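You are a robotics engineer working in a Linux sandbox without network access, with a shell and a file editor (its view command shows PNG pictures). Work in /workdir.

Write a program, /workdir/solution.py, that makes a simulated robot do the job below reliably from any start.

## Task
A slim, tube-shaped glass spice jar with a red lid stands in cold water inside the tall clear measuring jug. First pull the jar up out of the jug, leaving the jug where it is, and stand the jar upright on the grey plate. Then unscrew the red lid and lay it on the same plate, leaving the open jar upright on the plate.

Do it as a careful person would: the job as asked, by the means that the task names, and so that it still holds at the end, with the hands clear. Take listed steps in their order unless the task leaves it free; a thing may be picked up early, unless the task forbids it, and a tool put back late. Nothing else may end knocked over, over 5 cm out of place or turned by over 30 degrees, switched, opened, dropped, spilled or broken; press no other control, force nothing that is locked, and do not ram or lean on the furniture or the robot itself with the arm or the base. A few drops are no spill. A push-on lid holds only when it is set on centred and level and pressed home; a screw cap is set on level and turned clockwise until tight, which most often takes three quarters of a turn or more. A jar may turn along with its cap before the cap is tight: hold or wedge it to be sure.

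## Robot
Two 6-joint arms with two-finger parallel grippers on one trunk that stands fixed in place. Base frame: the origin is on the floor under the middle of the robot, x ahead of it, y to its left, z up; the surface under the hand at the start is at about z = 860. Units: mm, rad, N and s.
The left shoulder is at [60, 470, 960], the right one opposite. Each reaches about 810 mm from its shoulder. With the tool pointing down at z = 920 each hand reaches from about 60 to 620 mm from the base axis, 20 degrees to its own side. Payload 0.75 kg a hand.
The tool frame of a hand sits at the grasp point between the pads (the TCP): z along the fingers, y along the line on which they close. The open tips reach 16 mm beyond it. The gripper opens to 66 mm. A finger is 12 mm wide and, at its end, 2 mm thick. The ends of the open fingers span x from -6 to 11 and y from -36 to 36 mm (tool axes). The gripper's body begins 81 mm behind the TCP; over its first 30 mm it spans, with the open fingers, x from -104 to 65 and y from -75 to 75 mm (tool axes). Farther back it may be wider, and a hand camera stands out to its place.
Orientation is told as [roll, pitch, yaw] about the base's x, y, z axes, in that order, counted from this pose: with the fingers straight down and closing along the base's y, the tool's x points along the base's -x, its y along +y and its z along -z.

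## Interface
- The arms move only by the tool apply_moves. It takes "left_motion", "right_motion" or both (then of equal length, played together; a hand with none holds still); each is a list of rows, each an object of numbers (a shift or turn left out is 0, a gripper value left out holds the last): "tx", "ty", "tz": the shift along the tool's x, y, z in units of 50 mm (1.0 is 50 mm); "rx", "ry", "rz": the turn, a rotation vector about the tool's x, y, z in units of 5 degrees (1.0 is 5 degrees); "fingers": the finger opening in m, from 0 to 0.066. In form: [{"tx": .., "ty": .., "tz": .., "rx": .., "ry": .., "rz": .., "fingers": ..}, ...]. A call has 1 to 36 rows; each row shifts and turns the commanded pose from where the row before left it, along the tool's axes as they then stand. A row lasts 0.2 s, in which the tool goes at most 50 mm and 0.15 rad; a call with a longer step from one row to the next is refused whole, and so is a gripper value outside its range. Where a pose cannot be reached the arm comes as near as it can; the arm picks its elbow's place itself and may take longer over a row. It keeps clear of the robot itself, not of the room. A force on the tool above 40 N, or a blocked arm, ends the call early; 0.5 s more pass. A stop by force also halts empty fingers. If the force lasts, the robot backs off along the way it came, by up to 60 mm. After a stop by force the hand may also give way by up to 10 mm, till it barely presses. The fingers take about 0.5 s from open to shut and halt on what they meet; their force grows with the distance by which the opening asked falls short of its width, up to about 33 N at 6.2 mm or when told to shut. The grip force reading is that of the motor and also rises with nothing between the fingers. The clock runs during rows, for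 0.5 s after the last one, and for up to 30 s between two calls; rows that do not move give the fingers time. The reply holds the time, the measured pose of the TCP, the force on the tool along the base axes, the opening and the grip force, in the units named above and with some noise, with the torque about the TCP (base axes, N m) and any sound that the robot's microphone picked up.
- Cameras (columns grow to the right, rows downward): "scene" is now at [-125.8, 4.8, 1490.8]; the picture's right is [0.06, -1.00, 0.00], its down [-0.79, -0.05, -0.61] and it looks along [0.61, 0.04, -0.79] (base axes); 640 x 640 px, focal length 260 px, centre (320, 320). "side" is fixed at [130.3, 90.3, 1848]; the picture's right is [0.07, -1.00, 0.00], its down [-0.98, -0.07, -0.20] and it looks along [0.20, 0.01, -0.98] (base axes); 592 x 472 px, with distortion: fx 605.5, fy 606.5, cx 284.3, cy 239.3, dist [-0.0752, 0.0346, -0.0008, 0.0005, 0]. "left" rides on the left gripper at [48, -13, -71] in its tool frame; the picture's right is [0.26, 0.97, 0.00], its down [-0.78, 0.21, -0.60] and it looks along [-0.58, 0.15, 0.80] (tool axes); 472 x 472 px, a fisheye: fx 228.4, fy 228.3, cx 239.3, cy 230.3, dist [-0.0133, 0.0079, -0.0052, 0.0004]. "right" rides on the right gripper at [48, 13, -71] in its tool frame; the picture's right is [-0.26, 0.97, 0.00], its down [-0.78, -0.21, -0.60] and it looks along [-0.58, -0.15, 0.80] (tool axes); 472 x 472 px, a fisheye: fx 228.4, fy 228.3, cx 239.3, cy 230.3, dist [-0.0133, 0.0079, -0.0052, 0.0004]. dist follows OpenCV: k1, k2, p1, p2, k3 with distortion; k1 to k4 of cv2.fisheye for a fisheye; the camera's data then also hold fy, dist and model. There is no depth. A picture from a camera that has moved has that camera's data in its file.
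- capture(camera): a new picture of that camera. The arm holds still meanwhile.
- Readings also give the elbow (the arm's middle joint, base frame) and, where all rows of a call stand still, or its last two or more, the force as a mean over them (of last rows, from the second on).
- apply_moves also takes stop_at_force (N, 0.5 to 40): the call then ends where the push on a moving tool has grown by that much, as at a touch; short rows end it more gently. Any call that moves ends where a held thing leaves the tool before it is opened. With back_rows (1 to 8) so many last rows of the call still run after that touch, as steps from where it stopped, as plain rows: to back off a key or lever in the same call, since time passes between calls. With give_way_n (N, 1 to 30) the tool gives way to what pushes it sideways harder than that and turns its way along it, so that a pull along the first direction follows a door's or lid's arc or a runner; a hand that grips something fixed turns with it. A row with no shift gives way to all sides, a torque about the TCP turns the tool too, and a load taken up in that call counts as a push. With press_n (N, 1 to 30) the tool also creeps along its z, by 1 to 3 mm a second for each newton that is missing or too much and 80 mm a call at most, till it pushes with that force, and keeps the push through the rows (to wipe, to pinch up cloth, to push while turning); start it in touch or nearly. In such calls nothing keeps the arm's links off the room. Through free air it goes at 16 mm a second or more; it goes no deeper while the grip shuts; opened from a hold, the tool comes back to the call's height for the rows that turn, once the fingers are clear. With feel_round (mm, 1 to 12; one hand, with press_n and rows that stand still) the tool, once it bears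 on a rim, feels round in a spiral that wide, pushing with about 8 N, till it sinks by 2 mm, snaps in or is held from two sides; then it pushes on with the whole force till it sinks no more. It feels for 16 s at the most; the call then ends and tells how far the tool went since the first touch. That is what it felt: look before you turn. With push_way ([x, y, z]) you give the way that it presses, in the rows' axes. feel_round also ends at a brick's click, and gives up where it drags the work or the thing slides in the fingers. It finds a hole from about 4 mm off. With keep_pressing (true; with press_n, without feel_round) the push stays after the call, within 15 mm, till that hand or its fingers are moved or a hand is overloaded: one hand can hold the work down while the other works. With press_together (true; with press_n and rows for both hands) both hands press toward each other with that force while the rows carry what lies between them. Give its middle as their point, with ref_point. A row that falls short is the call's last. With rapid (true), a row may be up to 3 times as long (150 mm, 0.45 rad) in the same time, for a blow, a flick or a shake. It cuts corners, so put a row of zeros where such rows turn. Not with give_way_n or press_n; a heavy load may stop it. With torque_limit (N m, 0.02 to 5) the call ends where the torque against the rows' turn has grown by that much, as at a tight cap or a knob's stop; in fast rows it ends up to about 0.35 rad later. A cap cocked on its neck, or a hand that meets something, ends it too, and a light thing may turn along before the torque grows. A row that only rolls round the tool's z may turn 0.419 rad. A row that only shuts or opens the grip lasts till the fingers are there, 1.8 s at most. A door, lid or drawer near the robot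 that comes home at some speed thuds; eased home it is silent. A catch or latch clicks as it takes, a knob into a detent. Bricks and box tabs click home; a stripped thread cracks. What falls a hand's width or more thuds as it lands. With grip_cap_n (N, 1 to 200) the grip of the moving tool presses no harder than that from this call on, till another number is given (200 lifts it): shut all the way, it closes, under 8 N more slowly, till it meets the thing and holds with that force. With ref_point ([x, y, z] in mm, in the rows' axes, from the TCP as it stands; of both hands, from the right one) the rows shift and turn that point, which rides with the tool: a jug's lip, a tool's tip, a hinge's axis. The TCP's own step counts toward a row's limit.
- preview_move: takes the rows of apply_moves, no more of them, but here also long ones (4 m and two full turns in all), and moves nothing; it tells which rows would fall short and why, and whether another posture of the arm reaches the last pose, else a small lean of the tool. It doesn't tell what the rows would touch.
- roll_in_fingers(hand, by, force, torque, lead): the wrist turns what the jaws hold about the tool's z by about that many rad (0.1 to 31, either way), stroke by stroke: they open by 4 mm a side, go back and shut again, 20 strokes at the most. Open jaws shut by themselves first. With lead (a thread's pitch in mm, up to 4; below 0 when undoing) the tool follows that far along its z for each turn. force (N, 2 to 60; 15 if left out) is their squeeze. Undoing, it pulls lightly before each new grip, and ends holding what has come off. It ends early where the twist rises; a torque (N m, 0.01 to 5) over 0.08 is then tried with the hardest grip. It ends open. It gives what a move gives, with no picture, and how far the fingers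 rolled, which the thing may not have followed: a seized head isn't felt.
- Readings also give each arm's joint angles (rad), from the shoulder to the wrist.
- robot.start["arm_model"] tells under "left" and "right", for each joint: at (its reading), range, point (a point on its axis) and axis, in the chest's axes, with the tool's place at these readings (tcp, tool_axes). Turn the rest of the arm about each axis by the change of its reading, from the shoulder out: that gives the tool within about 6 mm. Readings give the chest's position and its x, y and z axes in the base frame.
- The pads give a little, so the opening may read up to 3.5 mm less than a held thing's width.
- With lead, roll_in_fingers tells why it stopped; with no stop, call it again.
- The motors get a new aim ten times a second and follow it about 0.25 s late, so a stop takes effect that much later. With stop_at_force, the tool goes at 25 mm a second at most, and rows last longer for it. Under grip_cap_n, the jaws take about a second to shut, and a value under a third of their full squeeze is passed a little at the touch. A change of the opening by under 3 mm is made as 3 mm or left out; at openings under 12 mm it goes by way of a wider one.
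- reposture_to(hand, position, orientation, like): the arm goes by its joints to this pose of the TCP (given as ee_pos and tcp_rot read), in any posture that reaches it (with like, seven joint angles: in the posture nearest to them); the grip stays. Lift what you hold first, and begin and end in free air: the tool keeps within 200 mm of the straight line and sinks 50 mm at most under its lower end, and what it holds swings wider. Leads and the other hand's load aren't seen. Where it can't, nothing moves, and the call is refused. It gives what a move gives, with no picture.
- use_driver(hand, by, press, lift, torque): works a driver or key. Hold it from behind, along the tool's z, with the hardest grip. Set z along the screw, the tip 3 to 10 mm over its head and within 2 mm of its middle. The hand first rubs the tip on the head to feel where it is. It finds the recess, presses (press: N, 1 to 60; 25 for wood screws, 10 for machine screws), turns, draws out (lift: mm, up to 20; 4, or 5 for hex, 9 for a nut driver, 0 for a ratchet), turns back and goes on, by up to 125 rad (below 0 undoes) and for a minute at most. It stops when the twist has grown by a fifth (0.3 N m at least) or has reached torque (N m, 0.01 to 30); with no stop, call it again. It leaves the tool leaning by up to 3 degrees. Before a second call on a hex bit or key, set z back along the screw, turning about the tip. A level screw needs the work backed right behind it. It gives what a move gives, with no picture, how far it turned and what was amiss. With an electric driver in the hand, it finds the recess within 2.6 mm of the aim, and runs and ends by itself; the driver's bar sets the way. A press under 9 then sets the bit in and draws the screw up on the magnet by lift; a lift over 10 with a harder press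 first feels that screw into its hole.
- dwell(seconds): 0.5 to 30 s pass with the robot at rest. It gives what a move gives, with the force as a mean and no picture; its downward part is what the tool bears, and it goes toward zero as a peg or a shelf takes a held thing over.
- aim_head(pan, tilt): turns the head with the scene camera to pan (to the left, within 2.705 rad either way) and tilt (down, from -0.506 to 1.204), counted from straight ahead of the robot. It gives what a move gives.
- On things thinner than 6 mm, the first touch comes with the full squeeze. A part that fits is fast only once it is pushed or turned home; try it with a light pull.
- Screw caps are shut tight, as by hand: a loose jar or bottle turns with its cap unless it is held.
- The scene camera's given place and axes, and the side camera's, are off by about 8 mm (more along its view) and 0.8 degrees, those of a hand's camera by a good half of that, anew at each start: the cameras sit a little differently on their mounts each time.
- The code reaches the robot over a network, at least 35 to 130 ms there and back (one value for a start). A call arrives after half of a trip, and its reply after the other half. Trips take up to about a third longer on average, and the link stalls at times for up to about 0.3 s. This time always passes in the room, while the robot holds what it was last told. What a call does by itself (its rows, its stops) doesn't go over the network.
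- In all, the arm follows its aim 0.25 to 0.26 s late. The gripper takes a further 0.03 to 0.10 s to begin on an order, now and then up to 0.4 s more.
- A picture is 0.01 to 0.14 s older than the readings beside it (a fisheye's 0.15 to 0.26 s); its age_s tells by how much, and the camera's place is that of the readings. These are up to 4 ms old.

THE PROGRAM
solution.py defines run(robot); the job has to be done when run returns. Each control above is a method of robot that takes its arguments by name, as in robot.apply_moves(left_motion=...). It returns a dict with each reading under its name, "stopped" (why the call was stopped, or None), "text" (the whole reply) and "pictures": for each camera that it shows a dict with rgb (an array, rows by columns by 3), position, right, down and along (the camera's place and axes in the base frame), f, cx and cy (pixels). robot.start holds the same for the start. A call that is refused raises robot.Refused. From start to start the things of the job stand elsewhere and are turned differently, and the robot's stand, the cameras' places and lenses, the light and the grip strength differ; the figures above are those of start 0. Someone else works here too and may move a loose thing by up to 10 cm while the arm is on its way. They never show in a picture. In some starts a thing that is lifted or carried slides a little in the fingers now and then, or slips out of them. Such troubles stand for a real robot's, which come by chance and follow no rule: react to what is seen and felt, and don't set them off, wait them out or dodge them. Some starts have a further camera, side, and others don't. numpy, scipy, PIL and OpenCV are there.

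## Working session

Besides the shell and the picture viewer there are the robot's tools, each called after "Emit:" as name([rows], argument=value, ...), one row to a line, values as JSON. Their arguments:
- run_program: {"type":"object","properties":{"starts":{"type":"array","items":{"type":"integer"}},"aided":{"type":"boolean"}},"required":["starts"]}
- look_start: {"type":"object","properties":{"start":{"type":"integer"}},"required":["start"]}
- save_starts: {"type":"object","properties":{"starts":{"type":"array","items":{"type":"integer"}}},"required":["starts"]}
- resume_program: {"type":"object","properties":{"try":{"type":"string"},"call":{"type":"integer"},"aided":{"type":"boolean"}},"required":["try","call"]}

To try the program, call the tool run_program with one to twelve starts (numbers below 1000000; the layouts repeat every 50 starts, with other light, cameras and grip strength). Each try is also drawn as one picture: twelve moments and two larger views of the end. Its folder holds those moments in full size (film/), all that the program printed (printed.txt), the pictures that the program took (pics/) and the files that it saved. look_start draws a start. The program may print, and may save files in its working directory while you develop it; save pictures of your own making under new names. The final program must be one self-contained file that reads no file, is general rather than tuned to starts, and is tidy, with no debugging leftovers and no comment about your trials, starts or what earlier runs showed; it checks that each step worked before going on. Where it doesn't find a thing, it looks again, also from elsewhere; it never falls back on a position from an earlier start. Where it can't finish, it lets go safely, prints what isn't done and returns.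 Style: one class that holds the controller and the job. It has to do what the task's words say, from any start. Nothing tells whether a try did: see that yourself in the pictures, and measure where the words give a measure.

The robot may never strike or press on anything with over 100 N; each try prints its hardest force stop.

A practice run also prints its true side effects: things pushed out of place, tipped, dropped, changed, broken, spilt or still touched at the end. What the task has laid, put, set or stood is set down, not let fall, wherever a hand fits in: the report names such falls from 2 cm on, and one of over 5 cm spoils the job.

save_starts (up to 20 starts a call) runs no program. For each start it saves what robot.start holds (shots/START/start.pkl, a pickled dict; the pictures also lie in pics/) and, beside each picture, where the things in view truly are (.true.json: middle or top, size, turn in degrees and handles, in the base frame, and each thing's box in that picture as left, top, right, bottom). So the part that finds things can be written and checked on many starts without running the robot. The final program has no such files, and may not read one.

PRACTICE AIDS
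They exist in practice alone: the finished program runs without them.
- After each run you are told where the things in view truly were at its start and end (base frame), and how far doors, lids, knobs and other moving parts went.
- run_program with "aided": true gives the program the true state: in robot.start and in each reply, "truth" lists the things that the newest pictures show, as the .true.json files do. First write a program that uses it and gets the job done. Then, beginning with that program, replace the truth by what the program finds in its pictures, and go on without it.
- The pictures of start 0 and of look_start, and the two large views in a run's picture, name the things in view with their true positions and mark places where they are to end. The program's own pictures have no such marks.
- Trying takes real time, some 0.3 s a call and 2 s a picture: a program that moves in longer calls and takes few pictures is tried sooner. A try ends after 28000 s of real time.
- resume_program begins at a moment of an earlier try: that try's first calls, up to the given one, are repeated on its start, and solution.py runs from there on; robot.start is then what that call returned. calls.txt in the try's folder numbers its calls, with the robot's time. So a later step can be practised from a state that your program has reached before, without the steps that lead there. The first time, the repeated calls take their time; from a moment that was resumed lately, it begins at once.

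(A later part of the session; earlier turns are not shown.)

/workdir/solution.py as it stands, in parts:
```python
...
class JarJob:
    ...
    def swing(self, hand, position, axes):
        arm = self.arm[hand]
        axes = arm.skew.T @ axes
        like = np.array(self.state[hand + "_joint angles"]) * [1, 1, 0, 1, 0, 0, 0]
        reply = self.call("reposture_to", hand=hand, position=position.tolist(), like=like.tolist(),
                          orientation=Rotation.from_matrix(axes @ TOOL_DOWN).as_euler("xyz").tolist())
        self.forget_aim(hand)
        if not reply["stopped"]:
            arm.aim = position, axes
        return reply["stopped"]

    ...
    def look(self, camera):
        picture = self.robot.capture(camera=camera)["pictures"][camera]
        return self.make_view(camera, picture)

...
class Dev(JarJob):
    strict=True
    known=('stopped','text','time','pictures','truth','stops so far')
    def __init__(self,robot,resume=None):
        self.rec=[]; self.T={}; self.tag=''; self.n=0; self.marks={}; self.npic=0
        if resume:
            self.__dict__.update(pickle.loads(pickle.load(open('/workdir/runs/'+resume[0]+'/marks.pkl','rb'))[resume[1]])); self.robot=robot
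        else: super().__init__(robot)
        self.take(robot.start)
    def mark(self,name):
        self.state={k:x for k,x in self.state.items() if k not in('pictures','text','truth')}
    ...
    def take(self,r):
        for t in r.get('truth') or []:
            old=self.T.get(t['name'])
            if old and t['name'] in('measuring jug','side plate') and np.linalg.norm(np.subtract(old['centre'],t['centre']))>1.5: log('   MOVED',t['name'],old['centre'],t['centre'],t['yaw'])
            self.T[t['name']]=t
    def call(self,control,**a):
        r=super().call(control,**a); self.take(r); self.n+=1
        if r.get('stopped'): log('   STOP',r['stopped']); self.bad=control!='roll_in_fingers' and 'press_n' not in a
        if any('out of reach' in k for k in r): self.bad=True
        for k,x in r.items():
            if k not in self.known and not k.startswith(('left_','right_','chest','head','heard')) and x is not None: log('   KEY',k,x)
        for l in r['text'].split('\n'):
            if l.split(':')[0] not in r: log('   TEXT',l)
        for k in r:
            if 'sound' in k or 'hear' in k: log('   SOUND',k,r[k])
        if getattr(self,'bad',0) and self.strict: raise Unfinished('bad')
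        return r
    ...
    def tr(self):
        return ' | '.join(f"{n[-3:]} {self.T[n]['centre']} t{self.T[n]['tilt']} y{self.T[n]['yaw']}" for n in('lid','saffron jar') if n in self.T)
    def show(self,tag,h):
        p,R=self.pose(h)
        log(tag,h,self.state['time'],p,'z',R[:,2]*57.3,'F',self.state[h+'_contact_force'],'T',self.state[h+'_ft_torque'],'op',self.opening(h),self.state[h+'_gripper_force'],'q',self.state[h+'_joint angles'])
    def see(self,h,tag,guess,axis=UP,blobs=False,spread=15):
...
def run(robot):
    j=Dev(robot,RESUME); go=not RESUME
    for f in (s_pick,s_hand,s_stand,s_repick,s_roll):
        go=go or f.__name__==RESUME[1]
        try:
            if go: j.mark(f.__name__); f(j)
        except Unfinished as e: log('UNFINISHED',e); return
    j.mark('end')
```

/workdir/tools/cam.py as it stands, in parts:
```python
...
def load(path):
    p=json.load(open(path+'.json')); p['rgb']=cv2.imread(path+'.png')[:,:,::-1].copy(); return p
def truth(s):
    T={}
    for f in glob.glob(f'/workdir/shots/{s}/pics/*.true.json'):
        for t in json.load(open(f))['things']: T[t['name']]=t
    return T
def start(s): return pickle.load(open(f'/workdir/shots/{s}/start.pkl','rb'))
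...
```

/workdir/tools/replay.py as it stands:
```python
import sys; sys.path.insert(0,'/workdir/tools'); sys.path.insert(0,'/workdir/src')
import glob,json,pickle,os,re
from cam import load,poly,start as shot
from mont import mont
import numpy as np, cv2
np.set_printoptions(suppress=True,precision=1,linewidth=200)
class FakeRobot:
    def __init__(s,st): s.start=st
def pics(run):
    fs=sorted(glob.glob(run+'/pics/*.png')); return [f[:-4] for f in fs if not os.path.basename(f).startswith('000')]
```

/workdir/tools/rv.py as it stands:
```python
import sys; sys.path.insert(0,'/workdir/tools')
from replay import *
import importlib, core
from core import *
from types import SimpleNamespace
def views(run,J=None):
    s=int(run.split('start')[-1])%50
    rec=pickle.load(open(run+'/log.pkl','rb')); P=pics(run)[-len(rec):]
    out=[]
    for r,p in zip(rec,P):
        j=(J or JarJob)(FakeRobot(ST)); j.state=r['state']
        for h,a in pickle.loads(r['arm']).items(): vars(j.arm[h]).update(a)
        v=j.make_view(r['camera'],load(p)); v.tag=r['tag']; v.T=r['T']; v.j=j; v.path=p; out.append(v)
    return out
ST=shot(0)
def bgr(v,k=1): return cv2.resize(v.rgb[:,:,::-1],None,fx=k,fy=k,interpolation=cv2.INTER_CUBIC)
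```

View /workdir/out/m.png

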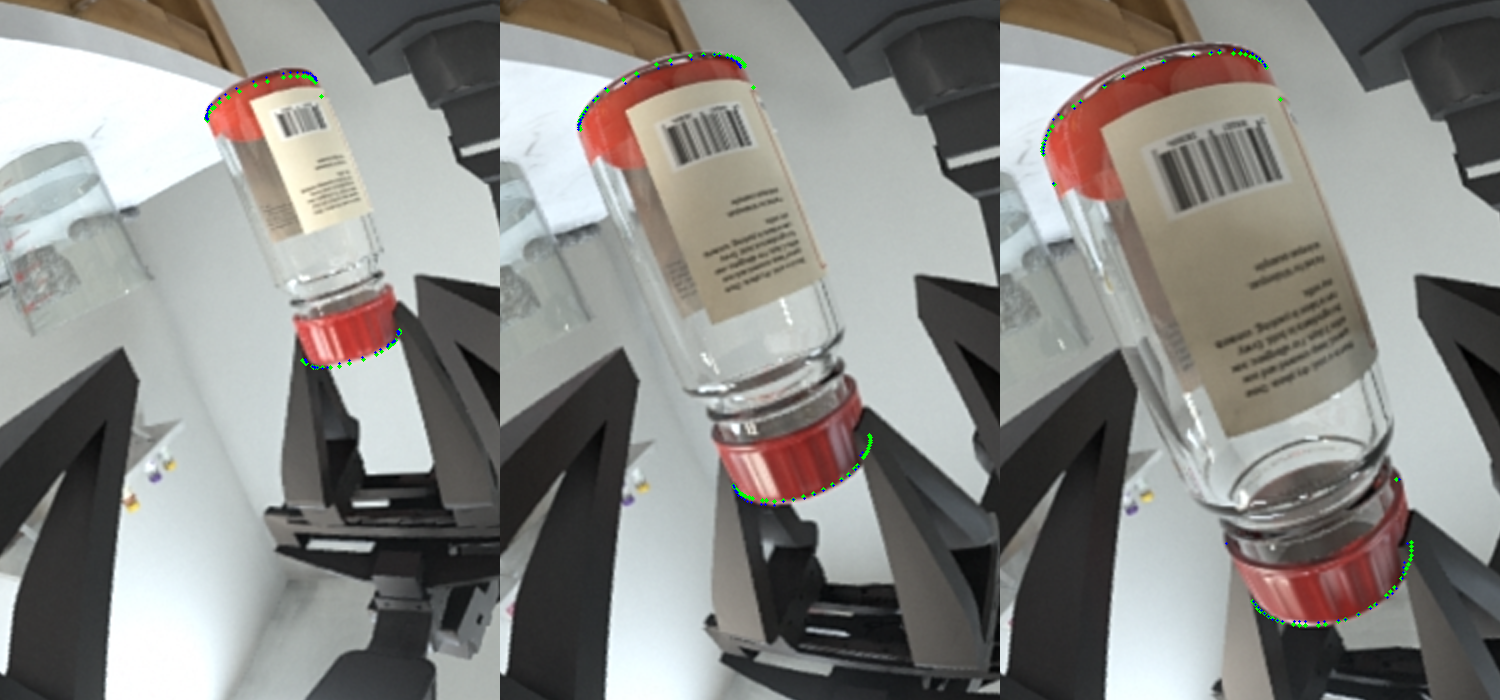

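```bash
cd /workdir; cp src/core.py src/core_old.py; cat > src/core.py <<'E'
"""Pull the spice jar out of the jug, stand it on the plate, unscrew its lid and lay the lid beside it.

Lengths are in mm, angles in rad. A pose is (position, axes). A jar is (middle of the lid's top, axis).
"""
from types import SimpleNamespace

import cv2
import numpy as np
from scipy.ndimage import map_coordinates
from scipy.optimize import least_squares
from scipy.spatial.transform import Rotation

HANDS = ("left", "right")
UP = np.array([0.0, 0.0, 1.0])
TOOL_DOWN = np.diag([-1.0, 1.0, -1.0])

# The things. Round shapes are rings of (depth under the lid's top, radius).
JAR_HEIGHT, LID_HEIGHT = 103.0, 18.0
LID = ((0.0, 17.8), (1.5, 19.3), (18.0, 19.3))
SPICE = ((96.0, 20.5), (99.7, 20.2))
JUG_FLOOR_Z, JUG_RIM_Z = 864.0, 1005.0
PLATE_RADIUS, PLATE_FLOOR_Z, PLATE_RIM_Z = 99.7, 866.5, 880.0

# The robot. Finger edges are (from, to, samples, bright side) in the tool's axes, with the fingers shut.
LINK, ARM_REACH, WRIST_TO_TCP, PAD_X = 303.0, 570.0, 200.0, 3.6
FINGER_EDGES = (
    ((-1.2, 0.2, 16.0), (-21.4, 5.7, -40.0), 16, 1),
    ((8.4, 2.4, 16.0), (14.8, 15.4, -15.0), 12, -1),
    ((7.0, 0.2, 16.0), (0.2, 0.2, 16.0), 5, 1),
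)
CAMERA_PLACE = np.array([48.2, -12.8, -71.2])
CAMERA_AXES = np.array([[0.2562, 0.9666, 0.0], [-0.7758, 0.2056, -0.5966], [-0.5767, 0.1529, 0.8026]])
COMPASS = np.exp(2j * np.pi * np.arange(60) / 60).view(float).reshape(-1, 2)


def norm(v):
    return np.linalg.norm(v, axis=-1)


def unit(v):
    return v / norm(v)[..., None]


def turn(rotvec):
    return Rotation.from_rotvec(rotvec).as_matrix()


def turn_between(a, b):
    return Rotation.from_matrix(b @ a.T).as_rotvec()


def tip_over(a, b):
    """The least rotation that takes direction a to direction b."""
    return turn(np.cross(a, b) / np.sinc(np.arccos(min(a @ b, 1.0)) / np.pi))


def nearest_rotation(m):
    u, _, vt = np.linalg.svd(m)
    return u @ vt


def leaning(heading, lean, axis=UP):
    """Tool axes that point down along an axis, with the tips swung toward the heading by lean."""
    y = unit(np.cross(axis, heading))
    z = np.cross(y, axis) * np.sin(lean) - axis * np.cos(lean)
    return np.column_stack([np.cross(y, z), y, z])


def ring(centre, radius, axis=UP, count=90):
    a = unit(np.cross(axis, [0.3, 0.9, 0.1]))
    t = np.linspace(0, 2 * np.pi, count, endpoint=False)[:, None]
    return centre + radius * (np.cos(t) * a + np.sin(t) * np.cross(axis, a))


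def sample(image, uv):
    return map_coordinates(image, [uv[..., 1], uv[..., 0]], order=1, mode="nearest")


def to_pixels(view, local):
    k = view.dist
    if view.fisheye:
        r = np.hypot(local[..., 0], local[..., 1]) + 1e-9
        t = np.arctan2(r, local[..., 2])
        bent = t * np.polyval([k[3], k[2], k[1], k[0], 1.0], np.minimum(t, 1.6) ** 2)
        return local[..., :2] * (bent / r)[..., None] * view.f + view.centre
    x, y = np.moveaxis(local[..., :2] / np.maximum(local[..., 2:], 1e-6), -1, 0)
    r2 = x * x + y * y
    gain = np.polyval([k[4], k[1], k[0], 1.0], np.minimum(r2, 1.5))
    bent = [x * gain + 2 * k[2] * x * y + k[3] * (r2 + 2 * x * x),
            y * gain + 2 * k[3] * x * y + k[2] * (r2 + 2 * y * y)]
    return np.stack(bent, -1) * view.f + view.centre


def project(view, points):
    return to_pixels(view, (points - view.position) @ view.axes)


def rays(view, uv):
    wanted = (np.asarray(uv, float) - view.centre) / view.f
    flat = wanted.copy()
    for _ in range(10):
        if view.fisheye:
            t = norm(flat)[..., None] + 1e-9
            local = np.concatenate([flat * np.sin(t) / t, np.cos(t)], -1)
        else:
            local = np.concatenate([flat, np.ones_like(flat[..., :1])], -1)
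        flat += wanted - (to_pixels(view, local) - view.centre) / view.f
    return unit(local) @ view.axes.T


def on_level(view, uv, z):
    way = rays(view, uv)
    return view.position + way * (z - view.position[2]) / np.minimum(way[..., 2:], -1e-3)


def outline(view, top, axis, shape):
    """The outermost pixel of a round shape in each direction of the compass."""
    uv = project(view, np.vstack([ring(top - axis * depth, radius, axis) for depth, radius in shape]))
    return uv[(uv @ COMPASS.T).argmax(0)]


def robust_fit(misses, start, doubt):
    """Parameters that make most of the misses small, each held toward zero as far as its doubt is small."""
    def costs(change):
        miss = misses(change)
        return np.r_[np.sign(miss) * np.sqrt(np.log1p(miss ** 2)), change / doubt]
    return least_squares(costs, start, x_scale=np.minimum(doubt, 10.0)).x


class Unfinished(Exception):
    pass


class JarJob:
    def __init__(self, robot):
        self.robot = robot
        self.state = dict(robot.start)
        self.fixed_cameras = [camera for camera in robot.start["pictures"] if camera not in HANDS]
        self.plate = None
        self.arm = {}
        for hand, side in zip(HANDS, (1, -1)):
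            flip = np.array([1, side, 1])
            self.arm[hand] = SimpleNamespace(
                side=side, other=HANDS[side > 0], load=None, skew=np.eye(3),
                shoulder=np.add(robot.start["chest position"], robot.start["arm_model"][hand]["point"][1]),
                camera_place=CAMERA_PLACE * flip,
                camera_axes=nearest_rotation((CAMERA_AXES * flip * [[side], [1], [1]]).T))
            self.forget_aim(hand)

    # ---- Moving

    def call(self, control, **args):
        reply = getattr(self.robot, control)(**args)
        self.state.update(reply)
        return reply

    def read_pose(self, hand):
        axes = Rotation.from_euler("xyz", self.state[hand + "_tcp_rot"]).as_matrix() @ TOOL_DOWN
        return np.array(self.state[hand + "_ee_pos"], float), axes

    def pose(self, hand):
        position, axes = self.read_pose(hand)
        return position, self.arm[hand].skew @ axes

    def opening(self, hand):
        return self.state[hand + "_opening"]

    def forget_aim(self, hand):
        arm = self.arm[hand]
        arm.aim, arm.lead, arm.twist = self.read_pose(hand), np.zeros(3), np.eye(3)

    def aim_for(self, hand, position, axes):
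        """The command that brings the soft arm to a pose."""
        arm = self.arm[hand]
        return position + arm.lead, arm.twist @ arm.skew.T @ axes

    def rows(self, hand, aims, step):
        position, axes = self.arm[hand].aim
        rows = []
        for goal, goal_axes in aims:
            spin = turn_between(axes, goal_axes)
            count = int(max(norm(goal - position) / step, norm(spin) / 0.12)) + 1
            for _ in range(count):
                values = np.r_[axes.T @ (goal - position) / 50, np.degrees(axes.T @ spin) / 5] / count
                rows.append(dict(zip(("tx", "ty", "tz", "rx", "ry", "rz"), values.tolist())))
                axes = turn(spin / count) @ axes
            position = goal
        self.arm[hand].aim = position, axes
        return rows

    def play(self, hand, rows):
        for first in range(0, len(rows), 36):
            reply = self.call("apply_moves", **{hand + "_motion": rows[first:first + 36]})
            trouble = reply["stopped"] or next((key for key in reply if "out of reach" in key), None)
            if trouble:
                self.forget_aim(hand)
                raise Unfinished(trouble)

    def move(self, hand, path, step=25.0):
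        self.play(hand, self.rows(hand, [self.aim_for(hand, *pose) for pose in path], step))

    def wound_back(self, hand, position, axes):
        """A command from which every joint reaches the given one with its friction taken up the same way."""
        shoulder, wrist = self.arm[hand].shoulder, position - WRIST_TO_TCP * axes[:, 2]
        span, hinge = wrist - shoulder, np.cross(UP, self.outward(hand, wrist))
        elbow = shoulder + span / 2 + np.sqrt(max(LINK ** 2 - span @ span / 4, 0)) * unit(np.cross(span, hinge))
        fold = 0.022 if axes[2, 2] > -0.5 else -0.022
        lift = 0.028 + 0.035 * norm(span[:2]) / 1000
        for point, spin in ((wrist, -0.01 * hinge), (elbow, fold * hinge), (shoulder, -lift * hinge), (shoulder, 0.01 * UP)):
            position, axes = point + turn(spin) @ (position - point), turn(spin) @ axes
        return position, axes

    def settle(self, hand, position, axes, within=2.0, step=25.0, via=()):
        """Go to a pose, and correct the command until the hand really is there."""
        arm = self.arm[hand]
        for _ in range(4):
            aim = self.aim_for(hand, position, axes)
            rows = self.rows(hand, [self.aim_for(hand, *pose) for pose in via] + [self.wound_back(hand, *aim)], step)
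            self.play(hand, rows + [{}, {}] + self.rows(hand, [aim], 10.0) + [{}])
            now, now_axes = self.read_pose(hand)
            arm.lead, arm.twist, via = aim[0] - now, aim[1] @ now_axes.T, ()
            if norm(arm.lead) > 45:
                self.forget_aim(hand)
                raise Unfinished(f"the {hand} arm is held up")
            if norm(now - position) < within and norm(turn_between(arm.skew @ now_axes, axes)) < 0.025:
                return

    def swing(self, hand, position, axes):
        """Go by the joints: the only way between pointing down and pointing sideways, past the straight wrist."""
        arm = self.arm[hand]
        axes = arm.skew.T @ axes
        like = np.array(self.state[hand + "_joint angles"]) * [1, 1, 0, 1, 0, 0, 0]
        orientation = Rotation.from_matrix(axes @ TOOL_DOWN).as_euler("xyz")
        stopped = self.call("reposture_to", hand=hand, position=position.tolist(),
                            orientation=orientation.tolist(), like=like.tolist())["stopped"]
        self.forget_aim(hand)
        if stopped:
            raise Unfinished(stopped)
        arm.aim = position, axes

    def fingers(self, hand, width):
        self.play(hand, [{"fingers": width / 1000}, {}])

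    def outward(self, hand, point):
        return unit((point - self.arm[hand].shoulder) * [1, 1, 0])

    def nearest_hand(self, point):
        return min(HANDS, key=lambda hand: norm(point - self.arm[hand].shoulder))

    def reaches(self, hand, position, axes):
        arm = self.arm[hand]
        return norm(position - WRIST_TO_TCP * arm.skew.T @ axes[:, 2] - arm.shoulder) < ARM_REACH

    def from_above(self, hand, point, least=0.0):
        """The steepest pose that has the pads at a point."""
        for lean in np.arange(least, 0.9, 0.01):
            axes = leaning(self.outward(hand, point), lean)
            if self.reaches(hand, point - PAD_X * axes[:, 0], axes):
                return point - PAD_X * axes[:, 0], axes
        raise Unfinished(f"the {hand} hand does not reach far enough")

    def rest_pose(self, hand):
        return self.from_above(hand, self.arm[hand].shoulder + [200, -110 * self.arm[hand].side, 160])

    # ---- Seeing

    def look(self, camera):
        return self.make_view(camera, self.robot.capture(camera=camera)["pictures"][camera])

    def make_view(self, camera, picture):
        rgb = np.asarray(picture["rgb"], np.float32)
        r, g, b = np.moveaxis(cv2.GaussianBlur(rgb, (0, 0), 0.8), -1, 0)
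        view = SimpleNamespace(
            camera=camera, rgb=rgb, grey=(r + g + b) / 3, red=(r - g - np.maximum(g - b, 0)) / (r + 40),
            hidden=np.pad(np.zeros_like(r[2:, 2:]), 1, constant_values=1),
            fisheye=picture.get("model") == "fisheye", dist=picture.get("dist", np.zeros(5)),
            f=np.array([picture["f"], picture.get("fy", picture["f"])]), centre=np.array([picture["cx"], picture["cy"]]),
            position=np.array(picture["position"], float),
            axes=nearest_rotation(np.array([picture["right"], picture["down"], picture["along"]], float).T))
        if camera in HANDS:
            self.place_view(view)
            view.hidden = np.maximum(view.hidden, self.own_hand(view))
        return view

    def place_view(self, view):
        arm = self.arm[view.camera]
        position, axes = self.pose(view.camera)
        view.position, view.axes = position + axes @ arm.camera_place, axes @ arm.camera_axes

    def own_hand(self, view):
        """The pixels of a hand camera that show its own hand, or nothing."""
        arm = self.arm[view.camera]
        mask = np.ones(view.grey.shape, np.uint8)
        cv2.circle(mask, tuple(view.centre.astype(int).tolist()), 243, 0, -1)
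        blade = [(-1.2, 0, 16), (8.4, 0, 16), (8.4, 2.4, 16), (14.8, 15.4, -15), (20, 5, -30), (20, 22, -30), (-24, 6, -46)]
        knuckle = [(x, y, z) for x, z in ((21, -31), (29, -40), (29, -50), (22, -66), (-24, -66), (-24, -46)) for y in (5.5, 27)]
        parts = [np.add(part, [0, self.opening(view.camera) / 2, 0]) * [1, side, 1] for part in (blade, knuckle) for side in (-1, 1)]
        parts.append(np.array([(x, y, z) for x in (-24, 20) for y in (-75, 75) for z in (-64, -66)]))
        parts.append(np.array([(x, y, z) for x in (-104, 0) for y in (-75, 75) for z in (-66, -110)]))
        for corners in parts:
            lines = np.linspace(corners[:, None], corners[None], 12).reshape(12, -1, 3)
            uv = np.round(to_pixels(view, (lines - arm.camera_place) @ arm.camera_axes)).astype(np.int32)
            part = np.zeros_like(mask)
            cv2.polylines(part, list(np.ascontiguousarray(uv.transpose(1, 0, 2))), False, 1)
            cv2.drawContours(mask, cv2.findContours(part, cv2.RETR_EXTERNAL, cv2.CHAIN_APPROX_SIMPLE)[0], -1, 1, -1)
        return cv2.dilate(mask, np.ones((7, 7), np.uint8))

    def calibrate(self, view):
        """Find where a camera sits on its hand from the edges of the fingers."""
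        arm = self.arm[view.camera]
        points, ways, signs = [], [], []
        for side in (-1, 1):
            for a, b, count, sign in FINGER_EDGES:
                a, b = (np.add(p, [0, self.opening(view.camera) / 2, 0]) * [1, side, 1] for p in (a, b))
                points.append(np.linspace(a, b, count + 1)[1:])
                ways += [unit(b - a)] * count
                signs += [-side * sign] * count
        points, nominal = np.vstack(points), CAMERA_PLACE * [1, arm.side, 1]

        def pixels(place, shift=0.0):
            return to_pixels(view, (points + shift - place[..., None, :]) @ arm.camera_axes)

        along = unit(pixels(nominal, np.array(ways)) - pixels(nominal))
        out = along[:, ::-1] * [1, -1] * np.array(signs)[:, None]
        light, span = np.log(view.grey + 30), np.arange(-13.0, 13.1)
        places = nominal + np.stack(np.meshgrid(span, span, span), -1).reshape(-1, 3)
        uv = pixels(places)
        place = places[np.clip(sample(light, uv + 2.5 * out) - sample(light, uv - 2.5 * out), -0.3, 0.5).sum(1).argmax()]
        for _ in range(2):
            probes = pixels(place)[:, None] + out[:, None] * np.arange(-4, 4.1, 0.25)[:, None]
            rise = sample(view.grey, probes + 0.7 * out[:, None]) - sample(view.grey, probes - 0.7 * out[:, None])
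            edges, seen = probes[np.arange(len(probes)), rise.argmax(1)], rise.max(1) > 10
            fit = least_squares(lambda p: ((edges - pixels(p)) * out).sum(1) * seen, place, loss="cauchy", f_scale=0.5)
            place = fit.x
        if np.mean(seen & (np.abs(fit.fun) < 1.0)) < 0.7:
            return False
        arm.camera_place = place
        return True

    def red_blobs(self, view, z):
        """Places at a height where a red patch has the size of the lid."""
        _, _, stats, centres = cv2.connectedComponentsWithStats((view.red > 0.25).astype(np.uint8))
        found = []
        for area, centre in zip(stats[1:, cv2.CC_STAT_AREA], centres[1:]):
            top = on_level(view, centre, z - LID_HEIGHT / 2) + UP * LID_HEIGHT / 2
            if 0.45 < area / max(cv2.contourArea(outline(view, top, UP, LID).astype(np.float32)), 40) < 1.7:
                found.append(top)
        return found

    def nudged(self, view, point, rim, facing, spread):
        """The point, shifted across the view so that the facing part of its rim lies on the edge of something red."""
        distance = norm(point - view.position)
        scale = view.f[0] / distance
        span = np.linspace(-spread, spread, 2 * int(spread) + 1) * scale
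        shifts = np.stack(np.meshgrid(span, span), -1).reshape(-1, 1, 2)
        gap = max(2.0 * scale, 1.5) * COMPASS[facing]
        fall = sample(view.red, rim[facing] + shifts - gap) - sample(view.red, rim[facing] + shifts + gap)
        middle = project(view, point)
        before, after = rays(view, [middle, middle + shifts[np.clip(fall, -0.1, 0.25).mean(1).argmax(), 0]])
        return point + distance * (after - before)

    def fit_red(self, view, top, axis, shape, doubt):
        """Fit a round shape to red edges: its top, its axis and the share of its free outline that agrees."""
        def placed(change):
            return top + change[:3], turn([*change[3:], 0]) @ axis

        def misses(change):
            return ((edges - outline(view, *placed(change), shape)) * COMPASS).sum(1)

        change, scale = np.zeros(5), view.f[0] / norm(top - view.position)
        for reach in (5.0, 3.0, 1.5):
            offsets = np.linspace(-1, 1, 61)[:, None] * max(reach * scale, 2.5)
            probes = outline(view, *placed(change), shape)[:, None] + COMPASS[:, None] * offsets
            fall = sample(view.red, probes - COMPASS[:, None]) - sample(view.red, probes + COMPASS[:, None])
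            edges = probes[np.arange(len(probes)), fall.argmax(1)]
            free = sample(view.hidden, edges) == 0
            seen = free & (fall.max(1) > 0.04)
            change = robust_fit(lambda c: misses(c) * seen / max(0.5, 0.15 * reach * scale), change, np.array(doubt))
        return *placed(change), np.sum(seen & (np.abs(misses(change)) < 1.3)) / max(free.sum(), 25)

    def see_lid(self, view, top, axis=UP, spread=12.0):
        """The lid's top near where it is expected, seen from above, or None."""
        top = self.nudged(view, top, outline(view, top, axis, LID), slice(None), spread)
        top, _, share = self.fit_red(view, top, axis, LID, [20, 20, 8, 0.001, 0.001])
        return top if share > 0.55 else None

    def see_jar(self, view, top, axis, spread):
        """The whole jar near where it is expected, seen from its side by its lid and its spice, or None."""
        foot = top - axis * JAR_HEIGHT
        upper = COMPASS @ (project(view, top) - project(view, foot)) > 0
        rim = outline(view, top, axis, LID + SPICE)
        top, foot = self.nudged(view, top, rim, upper, spread), self.nudged(view, foot, rim, ~upper, spread + 5)
        top, axis, share = self.fit_red(view, top, unit(top - foot), LID + SPICE, [8, 8, 8, 0.05, 0.05])
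        return (top, axis) if share > 0.4 else None

    def round_places(self, view, near, spread):
        """The places at the height of the plate's rim that look most like a circle of its size."""
        span = np.arange(-spread - 130, spread + 130, 3.0)
        grid = np.dstack([*np.meshgrid(near[0] + span, near[1] + span), np.full((len(span),) * 2, PLATE_RIM_Z)])
        uv = project(view, grid)
        light = cv2.GaussianBlur(sample(np.log(view.grey + 30), uv), (0, 0), 0.8)
        slope = cv2.Sobel(light, cv2.CV_64F, 1, 0) + 1j * cv2.Sobel(light, cv2.CV_64F, 0, 1)
        edges = slope ** 2 / (np.abs(slope) ** 2 + 0.15 ** 2) * (sample(view.hidden, uv) == 0)
        steps = np.arange(-120, 121, 3.0)
        spoke = steps + 1j * steps[:, None]
        band = np.exp(-0.5 * ((np.abs(spoke) - PLATE_RADIUS) / 3) ** 2)
        kernel = band * np.exp(2j * np.angle(spoke)) / band.sum()
        score = sum(cv2.filter2D(part(edges), -1, part(kernel)) for part in (np.real, np.imag))
        peaks = (score == cv2.dilate(score, np.ones((9, 9)))) & (norm((grid - near)[..., :2]) < spread)
        return grid[peaks][np.argsort(-score[peaks])[:4]]

    def fit_plate(self, view, centre):
        """Fit the plate's rim: its middle, its normal and the share of it that has grey inside and an edge."""
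        def rim(change, radius=PLATE_RADIUS):
            return project(view, ring(centre + change[:3], radius, turn([*change[3:], 0]) @ UP))

        def misses(change):
            return ((edges - rim(change)) * out).sum(1)

        doubt = np.array([300, 300, 5, 0.03, 0.03] if view.camera in HANDS else [300, 300, 2, 0.003, 0.003])
        light, change = np.log(view.grey + 30), np.zeros(5)
        for reach in (12.0, 6.0, 3.0):
            points = rim(change)
            out = unit(np.roll(points, 1, 0) - np.roll(points, -1, 0))[:, ::-1] * [1, -1]
            reaches = np.maximum(np.abs(((rim(change, PLATE_RADIUS + reach) - points) * out).sum(1)), 2)
            probes = points[:, None] + out[:, None] * np.outer(reaches, np.linspace(-1, 1, 41))[..., None]
            contrast = np.abs(sample(light, probes + out[:, None]) - sample(light, probes - out[:, None]))
            edges = probes[np.arange(len(probes)), contrast.argmax(1)]
            seen = (sample(view.hidden, edges) == 0) & (contrast.max(1) > 0.04)
            change = robust_fit(lambda c: misses(c) * seen / 0.7, change, doubt)
        inside, outside = rim(change, PLATE_RADIUS - 7), rim(change, PLATE_RADIUS + 9)
        colour = np.column_stack([sample(view.rgb[..., k], inside) for k in range(3)])
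        shade = sample(light, outside) - sample(light, inside)
        good = seen & (np.abs(misses(change)) < 1.0) & (np.ptp(colour, axis=1) < 0.3 * colour.max(1) + 5)
        good &= (shade > 0.04) & (shade < 0.9)
        return centre + change[:3], turn([*change[3:], 0]) @ UP, good.mean()

    def see_plate(self, view, near, spread):
        """The middle of the plate's floor, or None. A hand that sees the plate also learns how skewed it is."""
        fits = [self.fit_plate(view, centre) for centre in self.round_places(view, near, spread)]
        centre, normal, share = max(fits, key=lambda fit: fit[2], default=(None, None, 0))
        if share < 0.33:
            return None
        if view.camera in HANDS:
            arm, position, level = self.arm[view.camera], self.pose(view.camera)[0], tip_over(normal, UP)
            arm.skew, centre = level @ arm.skew, position + level @ (centre - position)
            self.place_view(view)
        return centre - UP * (PLATE_RIM_Z - PLATE_FLOOR_Z)

E
cat > src/job.py <<'E'
    # ---- Holding

    def grip(self, hand, top, axis):
        self.fingers(hand, 0)
        if not 28 < self.opening(hand) < 46:
            raise Unfinished(f"the {hand} hand has no grip")
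        self.note_load(hand, top, axis)

    def note_load(self, hand, top, axis):
        position, axes = self.pose(hand)
        self.arm[hand].load = axes.T @ (top - position), axes.T @ axis

    def held(self, hand):
        position, axes = self.pose(hand)
        top, axis = self.arm[hand].load
        return position + axes @ top, axes @ axis

    def let_go(self, hand, width=66):
        self.fingers(hand, width)
        self.arm[hand].load = None

    def carrying(self, hand, foot, heading=None, height=JAR_HEIGHT):
        """The pose that has the load's foot at a place: upright, or tilted no more than the arm's reach needs."""
        top, axis = self.arm[hand].load
        out = self.outward(hand, foot)
        upright = leaning(out if heading is None else heading, 0) @ leaning(np.cross([0, 1, 0], axis), 0, axis).T
        for tilt in np.arange(0, 0.9, 0.01):
            axes = turn(np.cross(out, UP) * tilt) @ upright
            position = foot - axes @ (top - axis * height)
            if self.reaches(hand, position, axes):
                return position, axes
        raise Unfinished(f"the {hand} hand does not reach far enough")

    def take_by_lid(self, hand, top, least):
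        for height, within, width in ((110, 8, 66), (68, 5, 53), (26, 3, 53), (20, 2, 48), (4, 2, 48)):
            self.settle(hand, *self.from_above(hand, top + UP * height, least), within, 35.0 if height > 60 else 10.0)
            if abs(self.opening(hand) - width) > 3:
                self.fingers(hand, width)
            view = self.look(hand)
            guesses = [top] + (self.red_blobs(view, top[2]) if height > 60 else [])
            seen = [self.see_lid(view, guess) for guess in guesses if norm(guess - top) < 150]
            seen = [place for place in seen if place is not None]
            if not seen:
                raise Unfinished("the lid is not seen")
            top = seen[0]
        self.grip(hand, top, UP)
        self.check_lid(hand)

    def check_lid(self, hand):
        top, axis = self.held(hand)
        top = self.see_lid(self.look(hand), top, axis)
        if top is None:
            raise Unfinished("the lid is not in the hand")
        self.note_load(hand, top, axis)

    def lift(self, hand):
        top, axis = self.held(hand)
        foot = top - axis * JAR_HEIGHT
        path = [self.carrying(hand, foot + UP * share * (JUG_RIM_Z + 28 - foot[2])) for share in (0.15, 0.45, 0.75, 1)]
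        self.settle(hand, *path[-1], within=10, step=15.0, via=path[:-1])

    def present(self, hand):
        arm = self.arm[hand]
        foot = np.array([200, 60 * arm.side, 957.0])
        heading = -self.outward(arm.other, foot)
        self.settle(hand, *self.carrying(hand, foot, heading), within=5, via=[self.carrying(hand, foot + UP * 80, heading)])
        self.check_lid(hand)

    def take_by_body(self, hand, height, pitch):
        arm = self.arm[hand]
        top, axis = self.held(arm.other)

        def grip_pose(back):
            point = top - axis * (JAR_HEIGHT - height)
            axes = leaning(self.outward(hand, point), np.pi / 2 - pitch, axis)
            return point - axes @ [PAD_X, 0, back], axes

        arm.skew = np.eye(3)
        self.move(hand, [self.from_above(hand, arm.shoulder + self.outward(hand, top) * 270 + UP * 150)], 35.0)
        self.swing(hand, *grip_pose(115))
        for back, within, spread in ((85, 5, 30.0), (45, 2, 10.0)):
            self.settle(hand, *grip_pose(back), within, 15.0)
            seen = self.see_jar(self.look(hand), top, axis, spread)
            if seen is None:
                raise Unfinished("the jar is not seen")
            top, axis = seen
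        self.settle(hand, *grip_pose(0), step=12.0)
        self.grip(hand, top, axis)

    def leave_upward(self, hand):
        position, axes = self.pose(hand)
        back = -self.outward(hand, position)
        self.move(hand, [(position + UP * 25, axes), (position + UP * 40 + back * 60, axes), self.rest_pose(hand)], 20.0)

    def leave_sideways(self, hand):
        position, axes = self.pose(hand)
        out = self.outward(hand, position)
        position = position - out * 55 + UP * 25
        self.move(hand, [(position + out * 55 - UP * 17, axes), (position, axes), (np.array([*position[:2], 1035]), axes)], 15.0)
        self.swing(hand, *self.from_above(hand, self.arm[hand].shoulder + out * 270 + UP * 150))

    def set_down(self, hand, spot, height=JAR_HEIGHT):
        position, axes = self.carrying(hand, spot, height=height)
        self.settle(hand, *self.carrying(hand, spot + UP * 20, height=height), step=15.0)
        for depth in (7, 15, 23):
            self.move(hand, [(position - UP * depth, axes)], 4.0)
            short = self.pose(hand)[0][2] - (position[2] - depth)
            if short > 6:
                self.move(hand, [(position + UP * (short - depth - 2), axes)], 4.0)
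                return
        raise Unfinished("the plate is not felt")

    def find_plate(self):
        for camera in self.fixed_cameras:
            plate = self.see_plate(self.look(camera), np.array([430, 0, 0.0]), 480)
            if plate is not None:
                self.plate = plate
                return
        raise Unfinished("the plate is not seen")

    def look_at_plate(self, hand, height):
        self.settle(hand, *self.carrying(hand, self.plate - self.outward(hand, self.plate) * 40 + UP * (183 - height), height=height), within=10)
        view = self.look(hand)
        plate = self.see_plate(view, self.plate, 130)
        if plate is None:
            raise Unfinished("the plate is not seen")
        self.plate = plate

    # ---- The job

    def prepare(self):
        for hand in HANDS:
            self.calibrate(self.make_view(hand, self.robot.start["pictures"][hand]))
            position, _ = self.pose(hand)
            self.move(hand, [self.from_above(hand, np.array([*position[:2], max(position[2], 1100)])), self.rest_pose(hand)], 35.0)

    def pull_out(self):
        view = self.look("scene")
        tops = self.red_blobs(view, JUG_FLOOR_Z + JAR_HEIGHT)
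        top = min(tops, key=lambda top: norm(top - [430, 150, 967]))
        self.take_by_lid("left", top, 0.13)
        self.lift("left")
        self.check_lid("left")
        self.find_plate()

    def hand_over(self):
        self.direct = False
        hand = "left"
        position, axes = self.carrying(hand, self.plate - self.outward(hand, self.plate) * 20)
        if (axes @ self.arm[hand].load[1])[2] > np.cos(0.06):
            self.direct = True
            return
        self.present("left")
        self.take_by_body("right", 57, 0.27)
        self.let_go("left")
        self.leave_upward("left")
        seen = self.see_jar(self.look("right"), *self.held("right"), 8.0)
        if seen:
            self.note_load("right", *seen)

    def stand(self):
        if self.direct:
            hand = "left"
            self.look_at_plate(hand, JAR_HEIGHT)
            self.set_down(hand, self.plate - self.outward(hand, self.plate) * 20)
            self.top = self.held(hand)[0]
            self.let_go(hand)
            self.leave_upward(hand)
            return
        hand = "right"
        spot = self.plate + self.outward(hand, self.plate) * 10
        top, axis = self.held(hand)
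        near = self.arm[hand].shoulder * [1, 1, 0] + self.outward(hand, spot) * min(norm((spot - self.arm[hand].shoulder)[:2]), 470) + UP * (top[2] - JAR_HEIGHT)
        self.settle(hand, *self.carrying(hand, spot + UP * 45), within=5, via=[self.carrying(hand, near)])
        top, axis = self.held(hand)
        for camera in self.fixed_cameras:
            view = self.look(camera)
            plate = self.see_plate(view, self.plate, 130)
            lid = on_level(view, project(view, self.nudged(view, top, outline(view, top, axis, LID), slice(None), 45)), top[2])
            self.dbg = (camera, plate, lid, top)
            if plate is not None:
                self.plate = plate
                spot = plate + top - lid + self.outward(hand, plate) * 10
                break
        self.set_down(hand, spot)
        self.top = self.held(hand)[0]
        self.let_go(hand)
        self.leave_sideways(hand)

    def take_up(self):
        self.worker = hand = self.nearest_hand(self.top)
        self.take_by_lid(hand, self.top, 0.0)
        self.lift(hand)
        self.present(hand)
        self.take_by_body(self.arm[hand].other, 30, 0.0)

    def align(self):
        hand = self.worker
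        top, axis = self.held(hand)
        self.let_go(hand, 55)
        heading = self.outward(hand, top)
        for height in (10, 3):
            axes = leaning(heading, 0, axis)
            self.settle(hand, top - axes @ [0, 0, height], axes, within=1.5, step=10.0)
            seen = self.see_lid(self.look(hand), top, axis)
            if seen is None:
                raise Unfinished("the lid is not seen")
            top = seen
        self.top, self.axis = top, axis

    def unscrew(self):
        hand = self.worker
        for _ in range(4):
            reply = self.call("roll_in_fingers", hand=hand, by=-3.0, force=40, lead=-3.0)
            self.forget_aim(hand)
            self.look(hand)
            if self.opening(hand) < 41:
                break
E
cat > src/devbase.py <<'E'


np.set_printoptions(suppress=True,precision=1,linewidth=220)
import pickle,traceback
LOG=open('log.txt','w')
def log(*a): print(*a,file=LOG,flush=True)
def deg(v): return np.degrees(v[:2])
class Dev(JarJob):
    known=('stopped','text','time','pictures','truth','stops so far')
    def __init__(self,robot,resume=None):
        self.rec=[]; self.T={}; self.tag=''; self.n=0; self.marks={}; self.npic=0
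        if resume:
            self.__dict__.update(pickle.loads(pickle.load(open('/workdir/runs/'+resume[0]+'/marks.pkl','rb'))[resume[1]])); self.robot=robot
        else: super().__init__(robot)
        self.take(robot.start)
    def mark(self,name):
        self.state={k:x for k,x in self.state.items() if k not in('pictures','text','truth')}
        self.marks[name]=pickle.dumps({k:v for k,v in vars(self).items() if k not in('robot','marks','rec')}); pickle.dump(self.marks,open('marks.pkl','wb')); log('== MARK',name,'call',self.n,'t',self.state['time']); self.tag=name
    def take(self,r):
        for t in r.get('truth') or []:
            old=self.T.get(t['name'])
            if old and t['name'] in('measuring jug','side plate') and np.linalg.norm(np.subtract(old['centre'],t['centre']))>1.5: log('   MOVED',t['name'],old['centre'],t['centre'],t['yaw'])
            self.T[t['name']]=t
    def call(self,control,**a):
        r=super().call(control,**a); self.take(r); self.n+=1
        if r.get('stopped'): log('   STOP',self.n,r['stopped'])
        for k,x in r.items():
            if k not in self.known and not k.startswith(('left_','right_','chest','head','stopped')) and 'joints allow' not in k and x is not None: log('   KEY',k,x)
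        if control=='roll_in_fingers':
            for h in HANDS: self.show('roll',h)
        return r
    def play(self,hand,rows):
        super().play(hand,rows)
        if getattr(self,'goal',None) is not None: self.errs.append(self.pose(hand)[0]-self.goal)
    def settle(self,hand,position,*a,**k):
        self.goal=position; self.errs=[]
        try: super().settle(hand,position,*a,**k)
        finally: self.goal=None
        log('   settle',hand[0],position,*self.errs,'lead',self.arm[hand].lead)
    def look(self,camera):
        r=self.robot.capture(camera=camera); self.take(r); v=self.make_view(camera,r['pictures'][camera]); self.n+=1
        self.rec.append(dict(camera=camera,state={k:x for k,x in self.state.items() if k not in('pictures','text','truth')},tag=self.tag,T=dict(self.T),arm=pickle.dumps({h:vars(a) for h,a in self.arm.items()})))
        pickle.dump(self.rec,open('log.pkl','wb')); log(f'  look #{len(self.rec)-1}',camera,self.tr())
        return v
    def tr(self):
        return ' | '.join(f"{n[-3:]} {np.array(self.T[n]['centre'],int)} t{self.T[n]['tilt']} y{self.T[n]['yaw']:.0f}" for n in('lid','saffron jar') if n in self.T)
    def show(self,tag,h):
        p,R=self.pose(h)
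        log('  ',tag,h,self.state['time'],p,'z',R[:,2]*57.3,'F',self.state[h+'_contact_force'],'T',self.state[h+'_ft_torque'],'op',self.opening(h),self.state[h+'_gripper_force'],'q',self.state[h+'_joint angles'])
    def fit_red(self,view,top,axis,*a):
        r=super().fit_red(view,top,axis,*a); log('     red',top,deg(axis),'->',r[0],deg(r[1]),f'{r[2]:.2f}'); return r
    def fit_plate(self,view,c):
        r=super().fit_plate(view,c); self.pf.append(r); return r
    def see_plate(self,view,*a):
        self.pf=[]; r=super().see_plate(view,*a); b=max(self.pf,key=lambda f:f[2],default=None)
        log('     plate',view.camera,r,'normal',b and deg(b[1]),[round(float(f[2]),2) for f in self.pf],'true',self.T.get('side plate',{}).get('centre')); return r
    def grip(self,hand,*a):
        try: super().grip(hand,*a)
        finally: self.show('grip',hand)
    def let_go(self,hand,*a):
        self.show('before',hand); super().let_go(hand,*a); self.show('let go',hand)
    def calibrate(self,v):
        r=super().calibrate(v); log('cal',v.camera,r,self.arm[v.camera].camera_place); return r
def stages(robot,names,resume=None):
    j=Dev(robot,resume); go=not resume
    for n in names:
        go=go or n==resume[1]
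        try:
            if go: j.mark(n); getattr(j,n)()
        except Exception as e: log('UNFINISHED',repr(e),traceback.format_exc()[-600:]); print('UNFINISHED',n,repr(e)); return j
    j.mark('end'); return j
E
cat > src/exp5.py <<'E'
def run(robot):
    j=stages(robot,'prepare pull_out hand_over stand take_up align unscrew'.split())
    log(getattr(j,'dbg',None))
E
cat src/core.py src/job.py src/devbase.py src/exp5.py > solution.py; cat src/core.py src/job.py > src/whole.py; sed -i 's/import importlib, core/import importlib/; s/from core import \*/from whole import */; s/cv2.resize(v.rgb\[:,:,::-1\]/cv2.resize(v.rgb[:,:,::-1].astype(np.uint8)/' tools/rv.py
python3 - <<'E'
import sys,time; sys.path.insert(0,'tools')
from rv import *
from cam import truth
V=views('runs/009_start7')
for i in (1,2,3,5,6,7,8,10,11,22):
    v=V[i]; t=time.time(); g=np.array([199,60,1058.]) if i==1 else np.array([197.6,-59.3,1058.4]) if i==22 else v.j.pose('right')[0]+v.j.pose('right')[1]@[-40,1.2,-15.9] if i>5 else np.array([180,66,1058.])
    f=v.j.fit_red; out=[]
    v.j.fit_red=lambda *a:(out.append(f(*a)),out[-1])[1]
    r=v.j.see_jar(v,g,UP,30. if i in(1,22) else 10.); print(v.tag,g,out[0][0],np.degrees(out[0][1][:2]),round(out[0][2],2),round(time.time()-t,2))
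for s in range(40):
    st=shot(s); j=JarJob(FakeRobot(st)); c=np.array(truth(s)['side plate']['centre'])+[0,0,10]; line=f'{s:2d}'; L=np.array(truth(s)['lid']['centre'])+[0,0,9]
    for cam in ('scene','side','right'):
        v=j.make_view(cam,st['pictures'][cam])
        F=[j.fit_plate(v,p) for p in j.round_places(v,np.array([430,0,0.]),480)]
        a=max([f[2] for f in F if norm((f[0]-c)[:2])<50],default=0); b=max([f[2] for f in F if norm((f[0]-c)[:2])>=50],default=0)
        line+=f' | {cam[:2]} {a:.2f} x{b:.2f}'
    for cam in ('scene','side'):
        v=j.make_view(cam,st['pictures'][cam]); line+=f' || '+' '.join(str(np.round((b-L)[:2]).astype(int)) for b in j.red_blobs(v,967) if b[0]<800 and abs(b[1])<700)
    print(line)
E
```

```text
side90 [ 199.   60. 1058.] [ 176.6   63.1 1055.8] [-5.9  1.2] 0.82 0.1
side40 [ 180.   66. 1058.] [ 178.1   64.7 1057.9] [-5.7  1.8] 0.7 0.12
side0 [ 180.   66. 1058.] [ 178.1   65.5 1057.9] [-5.   2.9] 0.7 0.09
sideshut [ 180.   66. 1058.] [ 177.1   65.2 1057.7] [-4.7  2.4] 0.68 0.09
alone [ 179.    64.4 1055.6] [ 178.9   65.2 1056.2] [-1.9  2.1] 0.9 0.08
off [ 355.4 -182.6 1079.9] [ 355.3 -182.8 1079.8] [-1.4  0.6] 0.83 0.16
low [ 440.6 -104.7  984.2] [ 440.9 -104.5  984.3] [-1.6  2.6] 0.85 0.1
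down8 [ 441.4 -105.   979.9] [ 441.7 -104.7  980. ] [-1.7  2.4] 0.88 0.08
down0 [ 442.1 -104.8  970.5] [ 442.3 -104.5  970.7] [-1.6  2.5] 0.92 0.08
side90 [ 197.6  -59.3 1058.4] [ 193.6  -67.3 1049.3] [ 0.8 -3.5] 0.73 0.15
 0 | sc 0.68 x0.07 | si 0.71 x0.04 | ri 0.00 x0.16 || [3 8] || [ 318 -198] [ 337 -404] [-2  6]
 1 | sc 0.61 x0.27 | si 0.36 x0.26 | ri 0.74 x0.10 || [  56 -295] [  55 -233] [9 3] || 
 2 | sc 0.61 x0.01 | si 0.59 x0.26 | ri 0.00 x0.14 || [21 -7] || [ 207 -340] [3 5]
 3 | sc 0.43 x0.28 | si 1.00 x0.18 | ri 0.44 x0.06 || [ 4 12] || [-4  0]
 4 | sc 0.40 x0.00 | si 0.31 x0.19 | ri 0.40 x0.07 || [-5  3] || [-3  4]
 5 | sc 0.22 x0.14 | si 0.88 x0.02 | ri 0.39 x0.08 ||  || [-6 10] [ 225 -332]
 6 | sc 0.24 x0.23 | si 0.81 x0.01 | ri 0.51 x0.12 || [  47 -376] [  64 -167] [7 3] || [ -1 -10]
 7 | sc 0.57 x0.33 | si 0.58 x0.12 | ri 0.48 x0.07 || [ 8 -5] || [ 296 -226] [ 5 -3]
 8 | sc 0.69 x0.21 | si 0.70 x0.18 | ri 0.58 x0.21 || [  70 -110] [6 4] || [ 7 -6] [ 210 -297]
 9 | sc 0.48 x0.13 | si 0.69 x0.07 | ri 0.43 x0.08 || [ 4 -8] || [-3 -5]
10 | sc 0.56 x0.18 | si 0.88 x0.03 | ri 0.58 x0.14 || [41 12] || [1 1]
11 | sc 0.63 x0.16 | si 0.34 x0.14 | ri 0.87 x0.10 || [17  9] || [ 6 -8]
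12 | sc 0.30 x0.17 | si 0.59 x0.04 | ri 0.50 x0.12 || [  7 -12] || [  3 -14]
13 | sc 0.44 x0.12 | si 0.39 x0.09 | ri 0.37 x0.06 || [ 26 -10] || [ -1 -12]
14 | sc 0.63 x0.27 | si 0.92 x0.02 | ri 0.00 x0.13 || [23  5] || [-8 12]
15 | sc 0.50 x0.18 | si 0.84 x0.09 | ri 0.60 x0.08 || [ 116 -405] [ 173 -182] [15 11] || 
16 | sc 0.56 x0.34 | si 0.67 x0.20 | ri 0.52 x0.22 || [  61 -174] [  59 -233] [-1 -2] || [10  6]
17 | sc 0.54 x0.00 | si 0.79 x0.12 | ri 0.57 x0.03 || [8 5] || [ 304 -243] [13 -3]
18 | sc 0.52 x0.27 | si 0.86 x0.14 | ri 0.48 x0.17 || [20  2] || [ 0 -1]
19 | sc 0.79 x0.20 | si 0.66 x0.03 | ri 0.51 x0.26 || [  82 -160] [-1  7] || [-2 -1]
20 | sc 0.59 x0.11 | si 0.90 x0.03 | ri 0.49 x0.26 || [-14  20] || [-10  -4]
21 | sc 0.61 x0.19 | si 0.51 x0.02 | ri 0.46 x0.26 || [26  5] || [-6  2]
22 | sc 0.53 x0.24 | si 0.39 x0.07 | ri 0.63 x0.07 || [ 3 -3] || [ 254 -388] [-1 -1]
23 | sc 0.66 x0.10 | si 0.26 x0.02 | ri 0.56 x0.06 || [-3 -7] || [-1  3]
24 | sc 0.44 x0.24 | si 0.40 x0.16 | ri 0.48 x0.28 || [ 184 -368] [  29 -289] [  28 -231] [4 2] || [ 233 -262]
25 | sc 0.30 x0.30 | si 0.99 x0.14 | ri 0.78 x0.06 || [18 16] || [-7  2]
26 | sc 0.66 x0.06 | si 0.93 x0.01 | ri 0.00 x0.12 || [-6 -2] || [  2 -10]
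27 | sc 0.56 x0.08 | si 0.52 x0.02 | ri 0.43 x0.08 || [15  8] || [-7  0]
28 | sc 0.70 x0.01 | si 0.61 x0.27 | ri 0.00 x0.19 || [19  4] || [ 1 -5]
29 | sc 0.39 x0.26 | si 0.97 x0.08 | ri 0.34 x0.14 || [22 17] || [-3  0]
30 | sc 0.70 x0.09 | si 0.47 x0.07 | ri 0.13 x0.11 || [-9 -9] || [ 1 -4]
31 | sc 0.53 x0.11 | si 0.49 x0.02 | ri 0.57 x0.04 || [5 1] || [  2 -15]
32 | sc 0.53 x0.12 | si 0.99 x0.03 | ri 0.46 x0.02 || [-10   3] || [ 1 -9]
33 | sc 0.56 x0.11 | si 0.42 x0.16 | ri 0.62 x0.06 || [ 189 -359] [11 -4] [  43 -235] [  45 -292] || [-1 -8] [ 213 -394]
34 | sc 0.58 x0.18 | si 0.37 x0.17 | ri 0.53 x0.04 || [ 241 -360] [  48 -230] [  51 -299] [7 4] || [ 2 -7]
35 | sc 0.54 x0.11 | si 0.86 x0.14 | ri 0.47 x0.09 || [ 302 -313] [  71 -253] [  72 -190] [6 8] || [-3 -8]
36 | sc 0.56 x0.20 | si 0.56 x0.01 | ri 0.61 x0.20 || [ 327 -287] [ 279 -173] [-1  8] || [  5 -10]
37 | sc 0.40 x0.23 | si 0.59 x0.19 | ri 0.28 x0.20 || [ -6 -16] || [ -4 -15]
38 | sc 0.57 x0.16 | si 0.68 x0.14 | ri 0.54 x0.04 || [10  7] || [-6 -4]
39 | sc 0.51 x0.19 | si 0.26 x0.02 | ri 0.32 x0.02 || [  31 -346] [-4  2] || [ 214 -319] [-5 -3]
```

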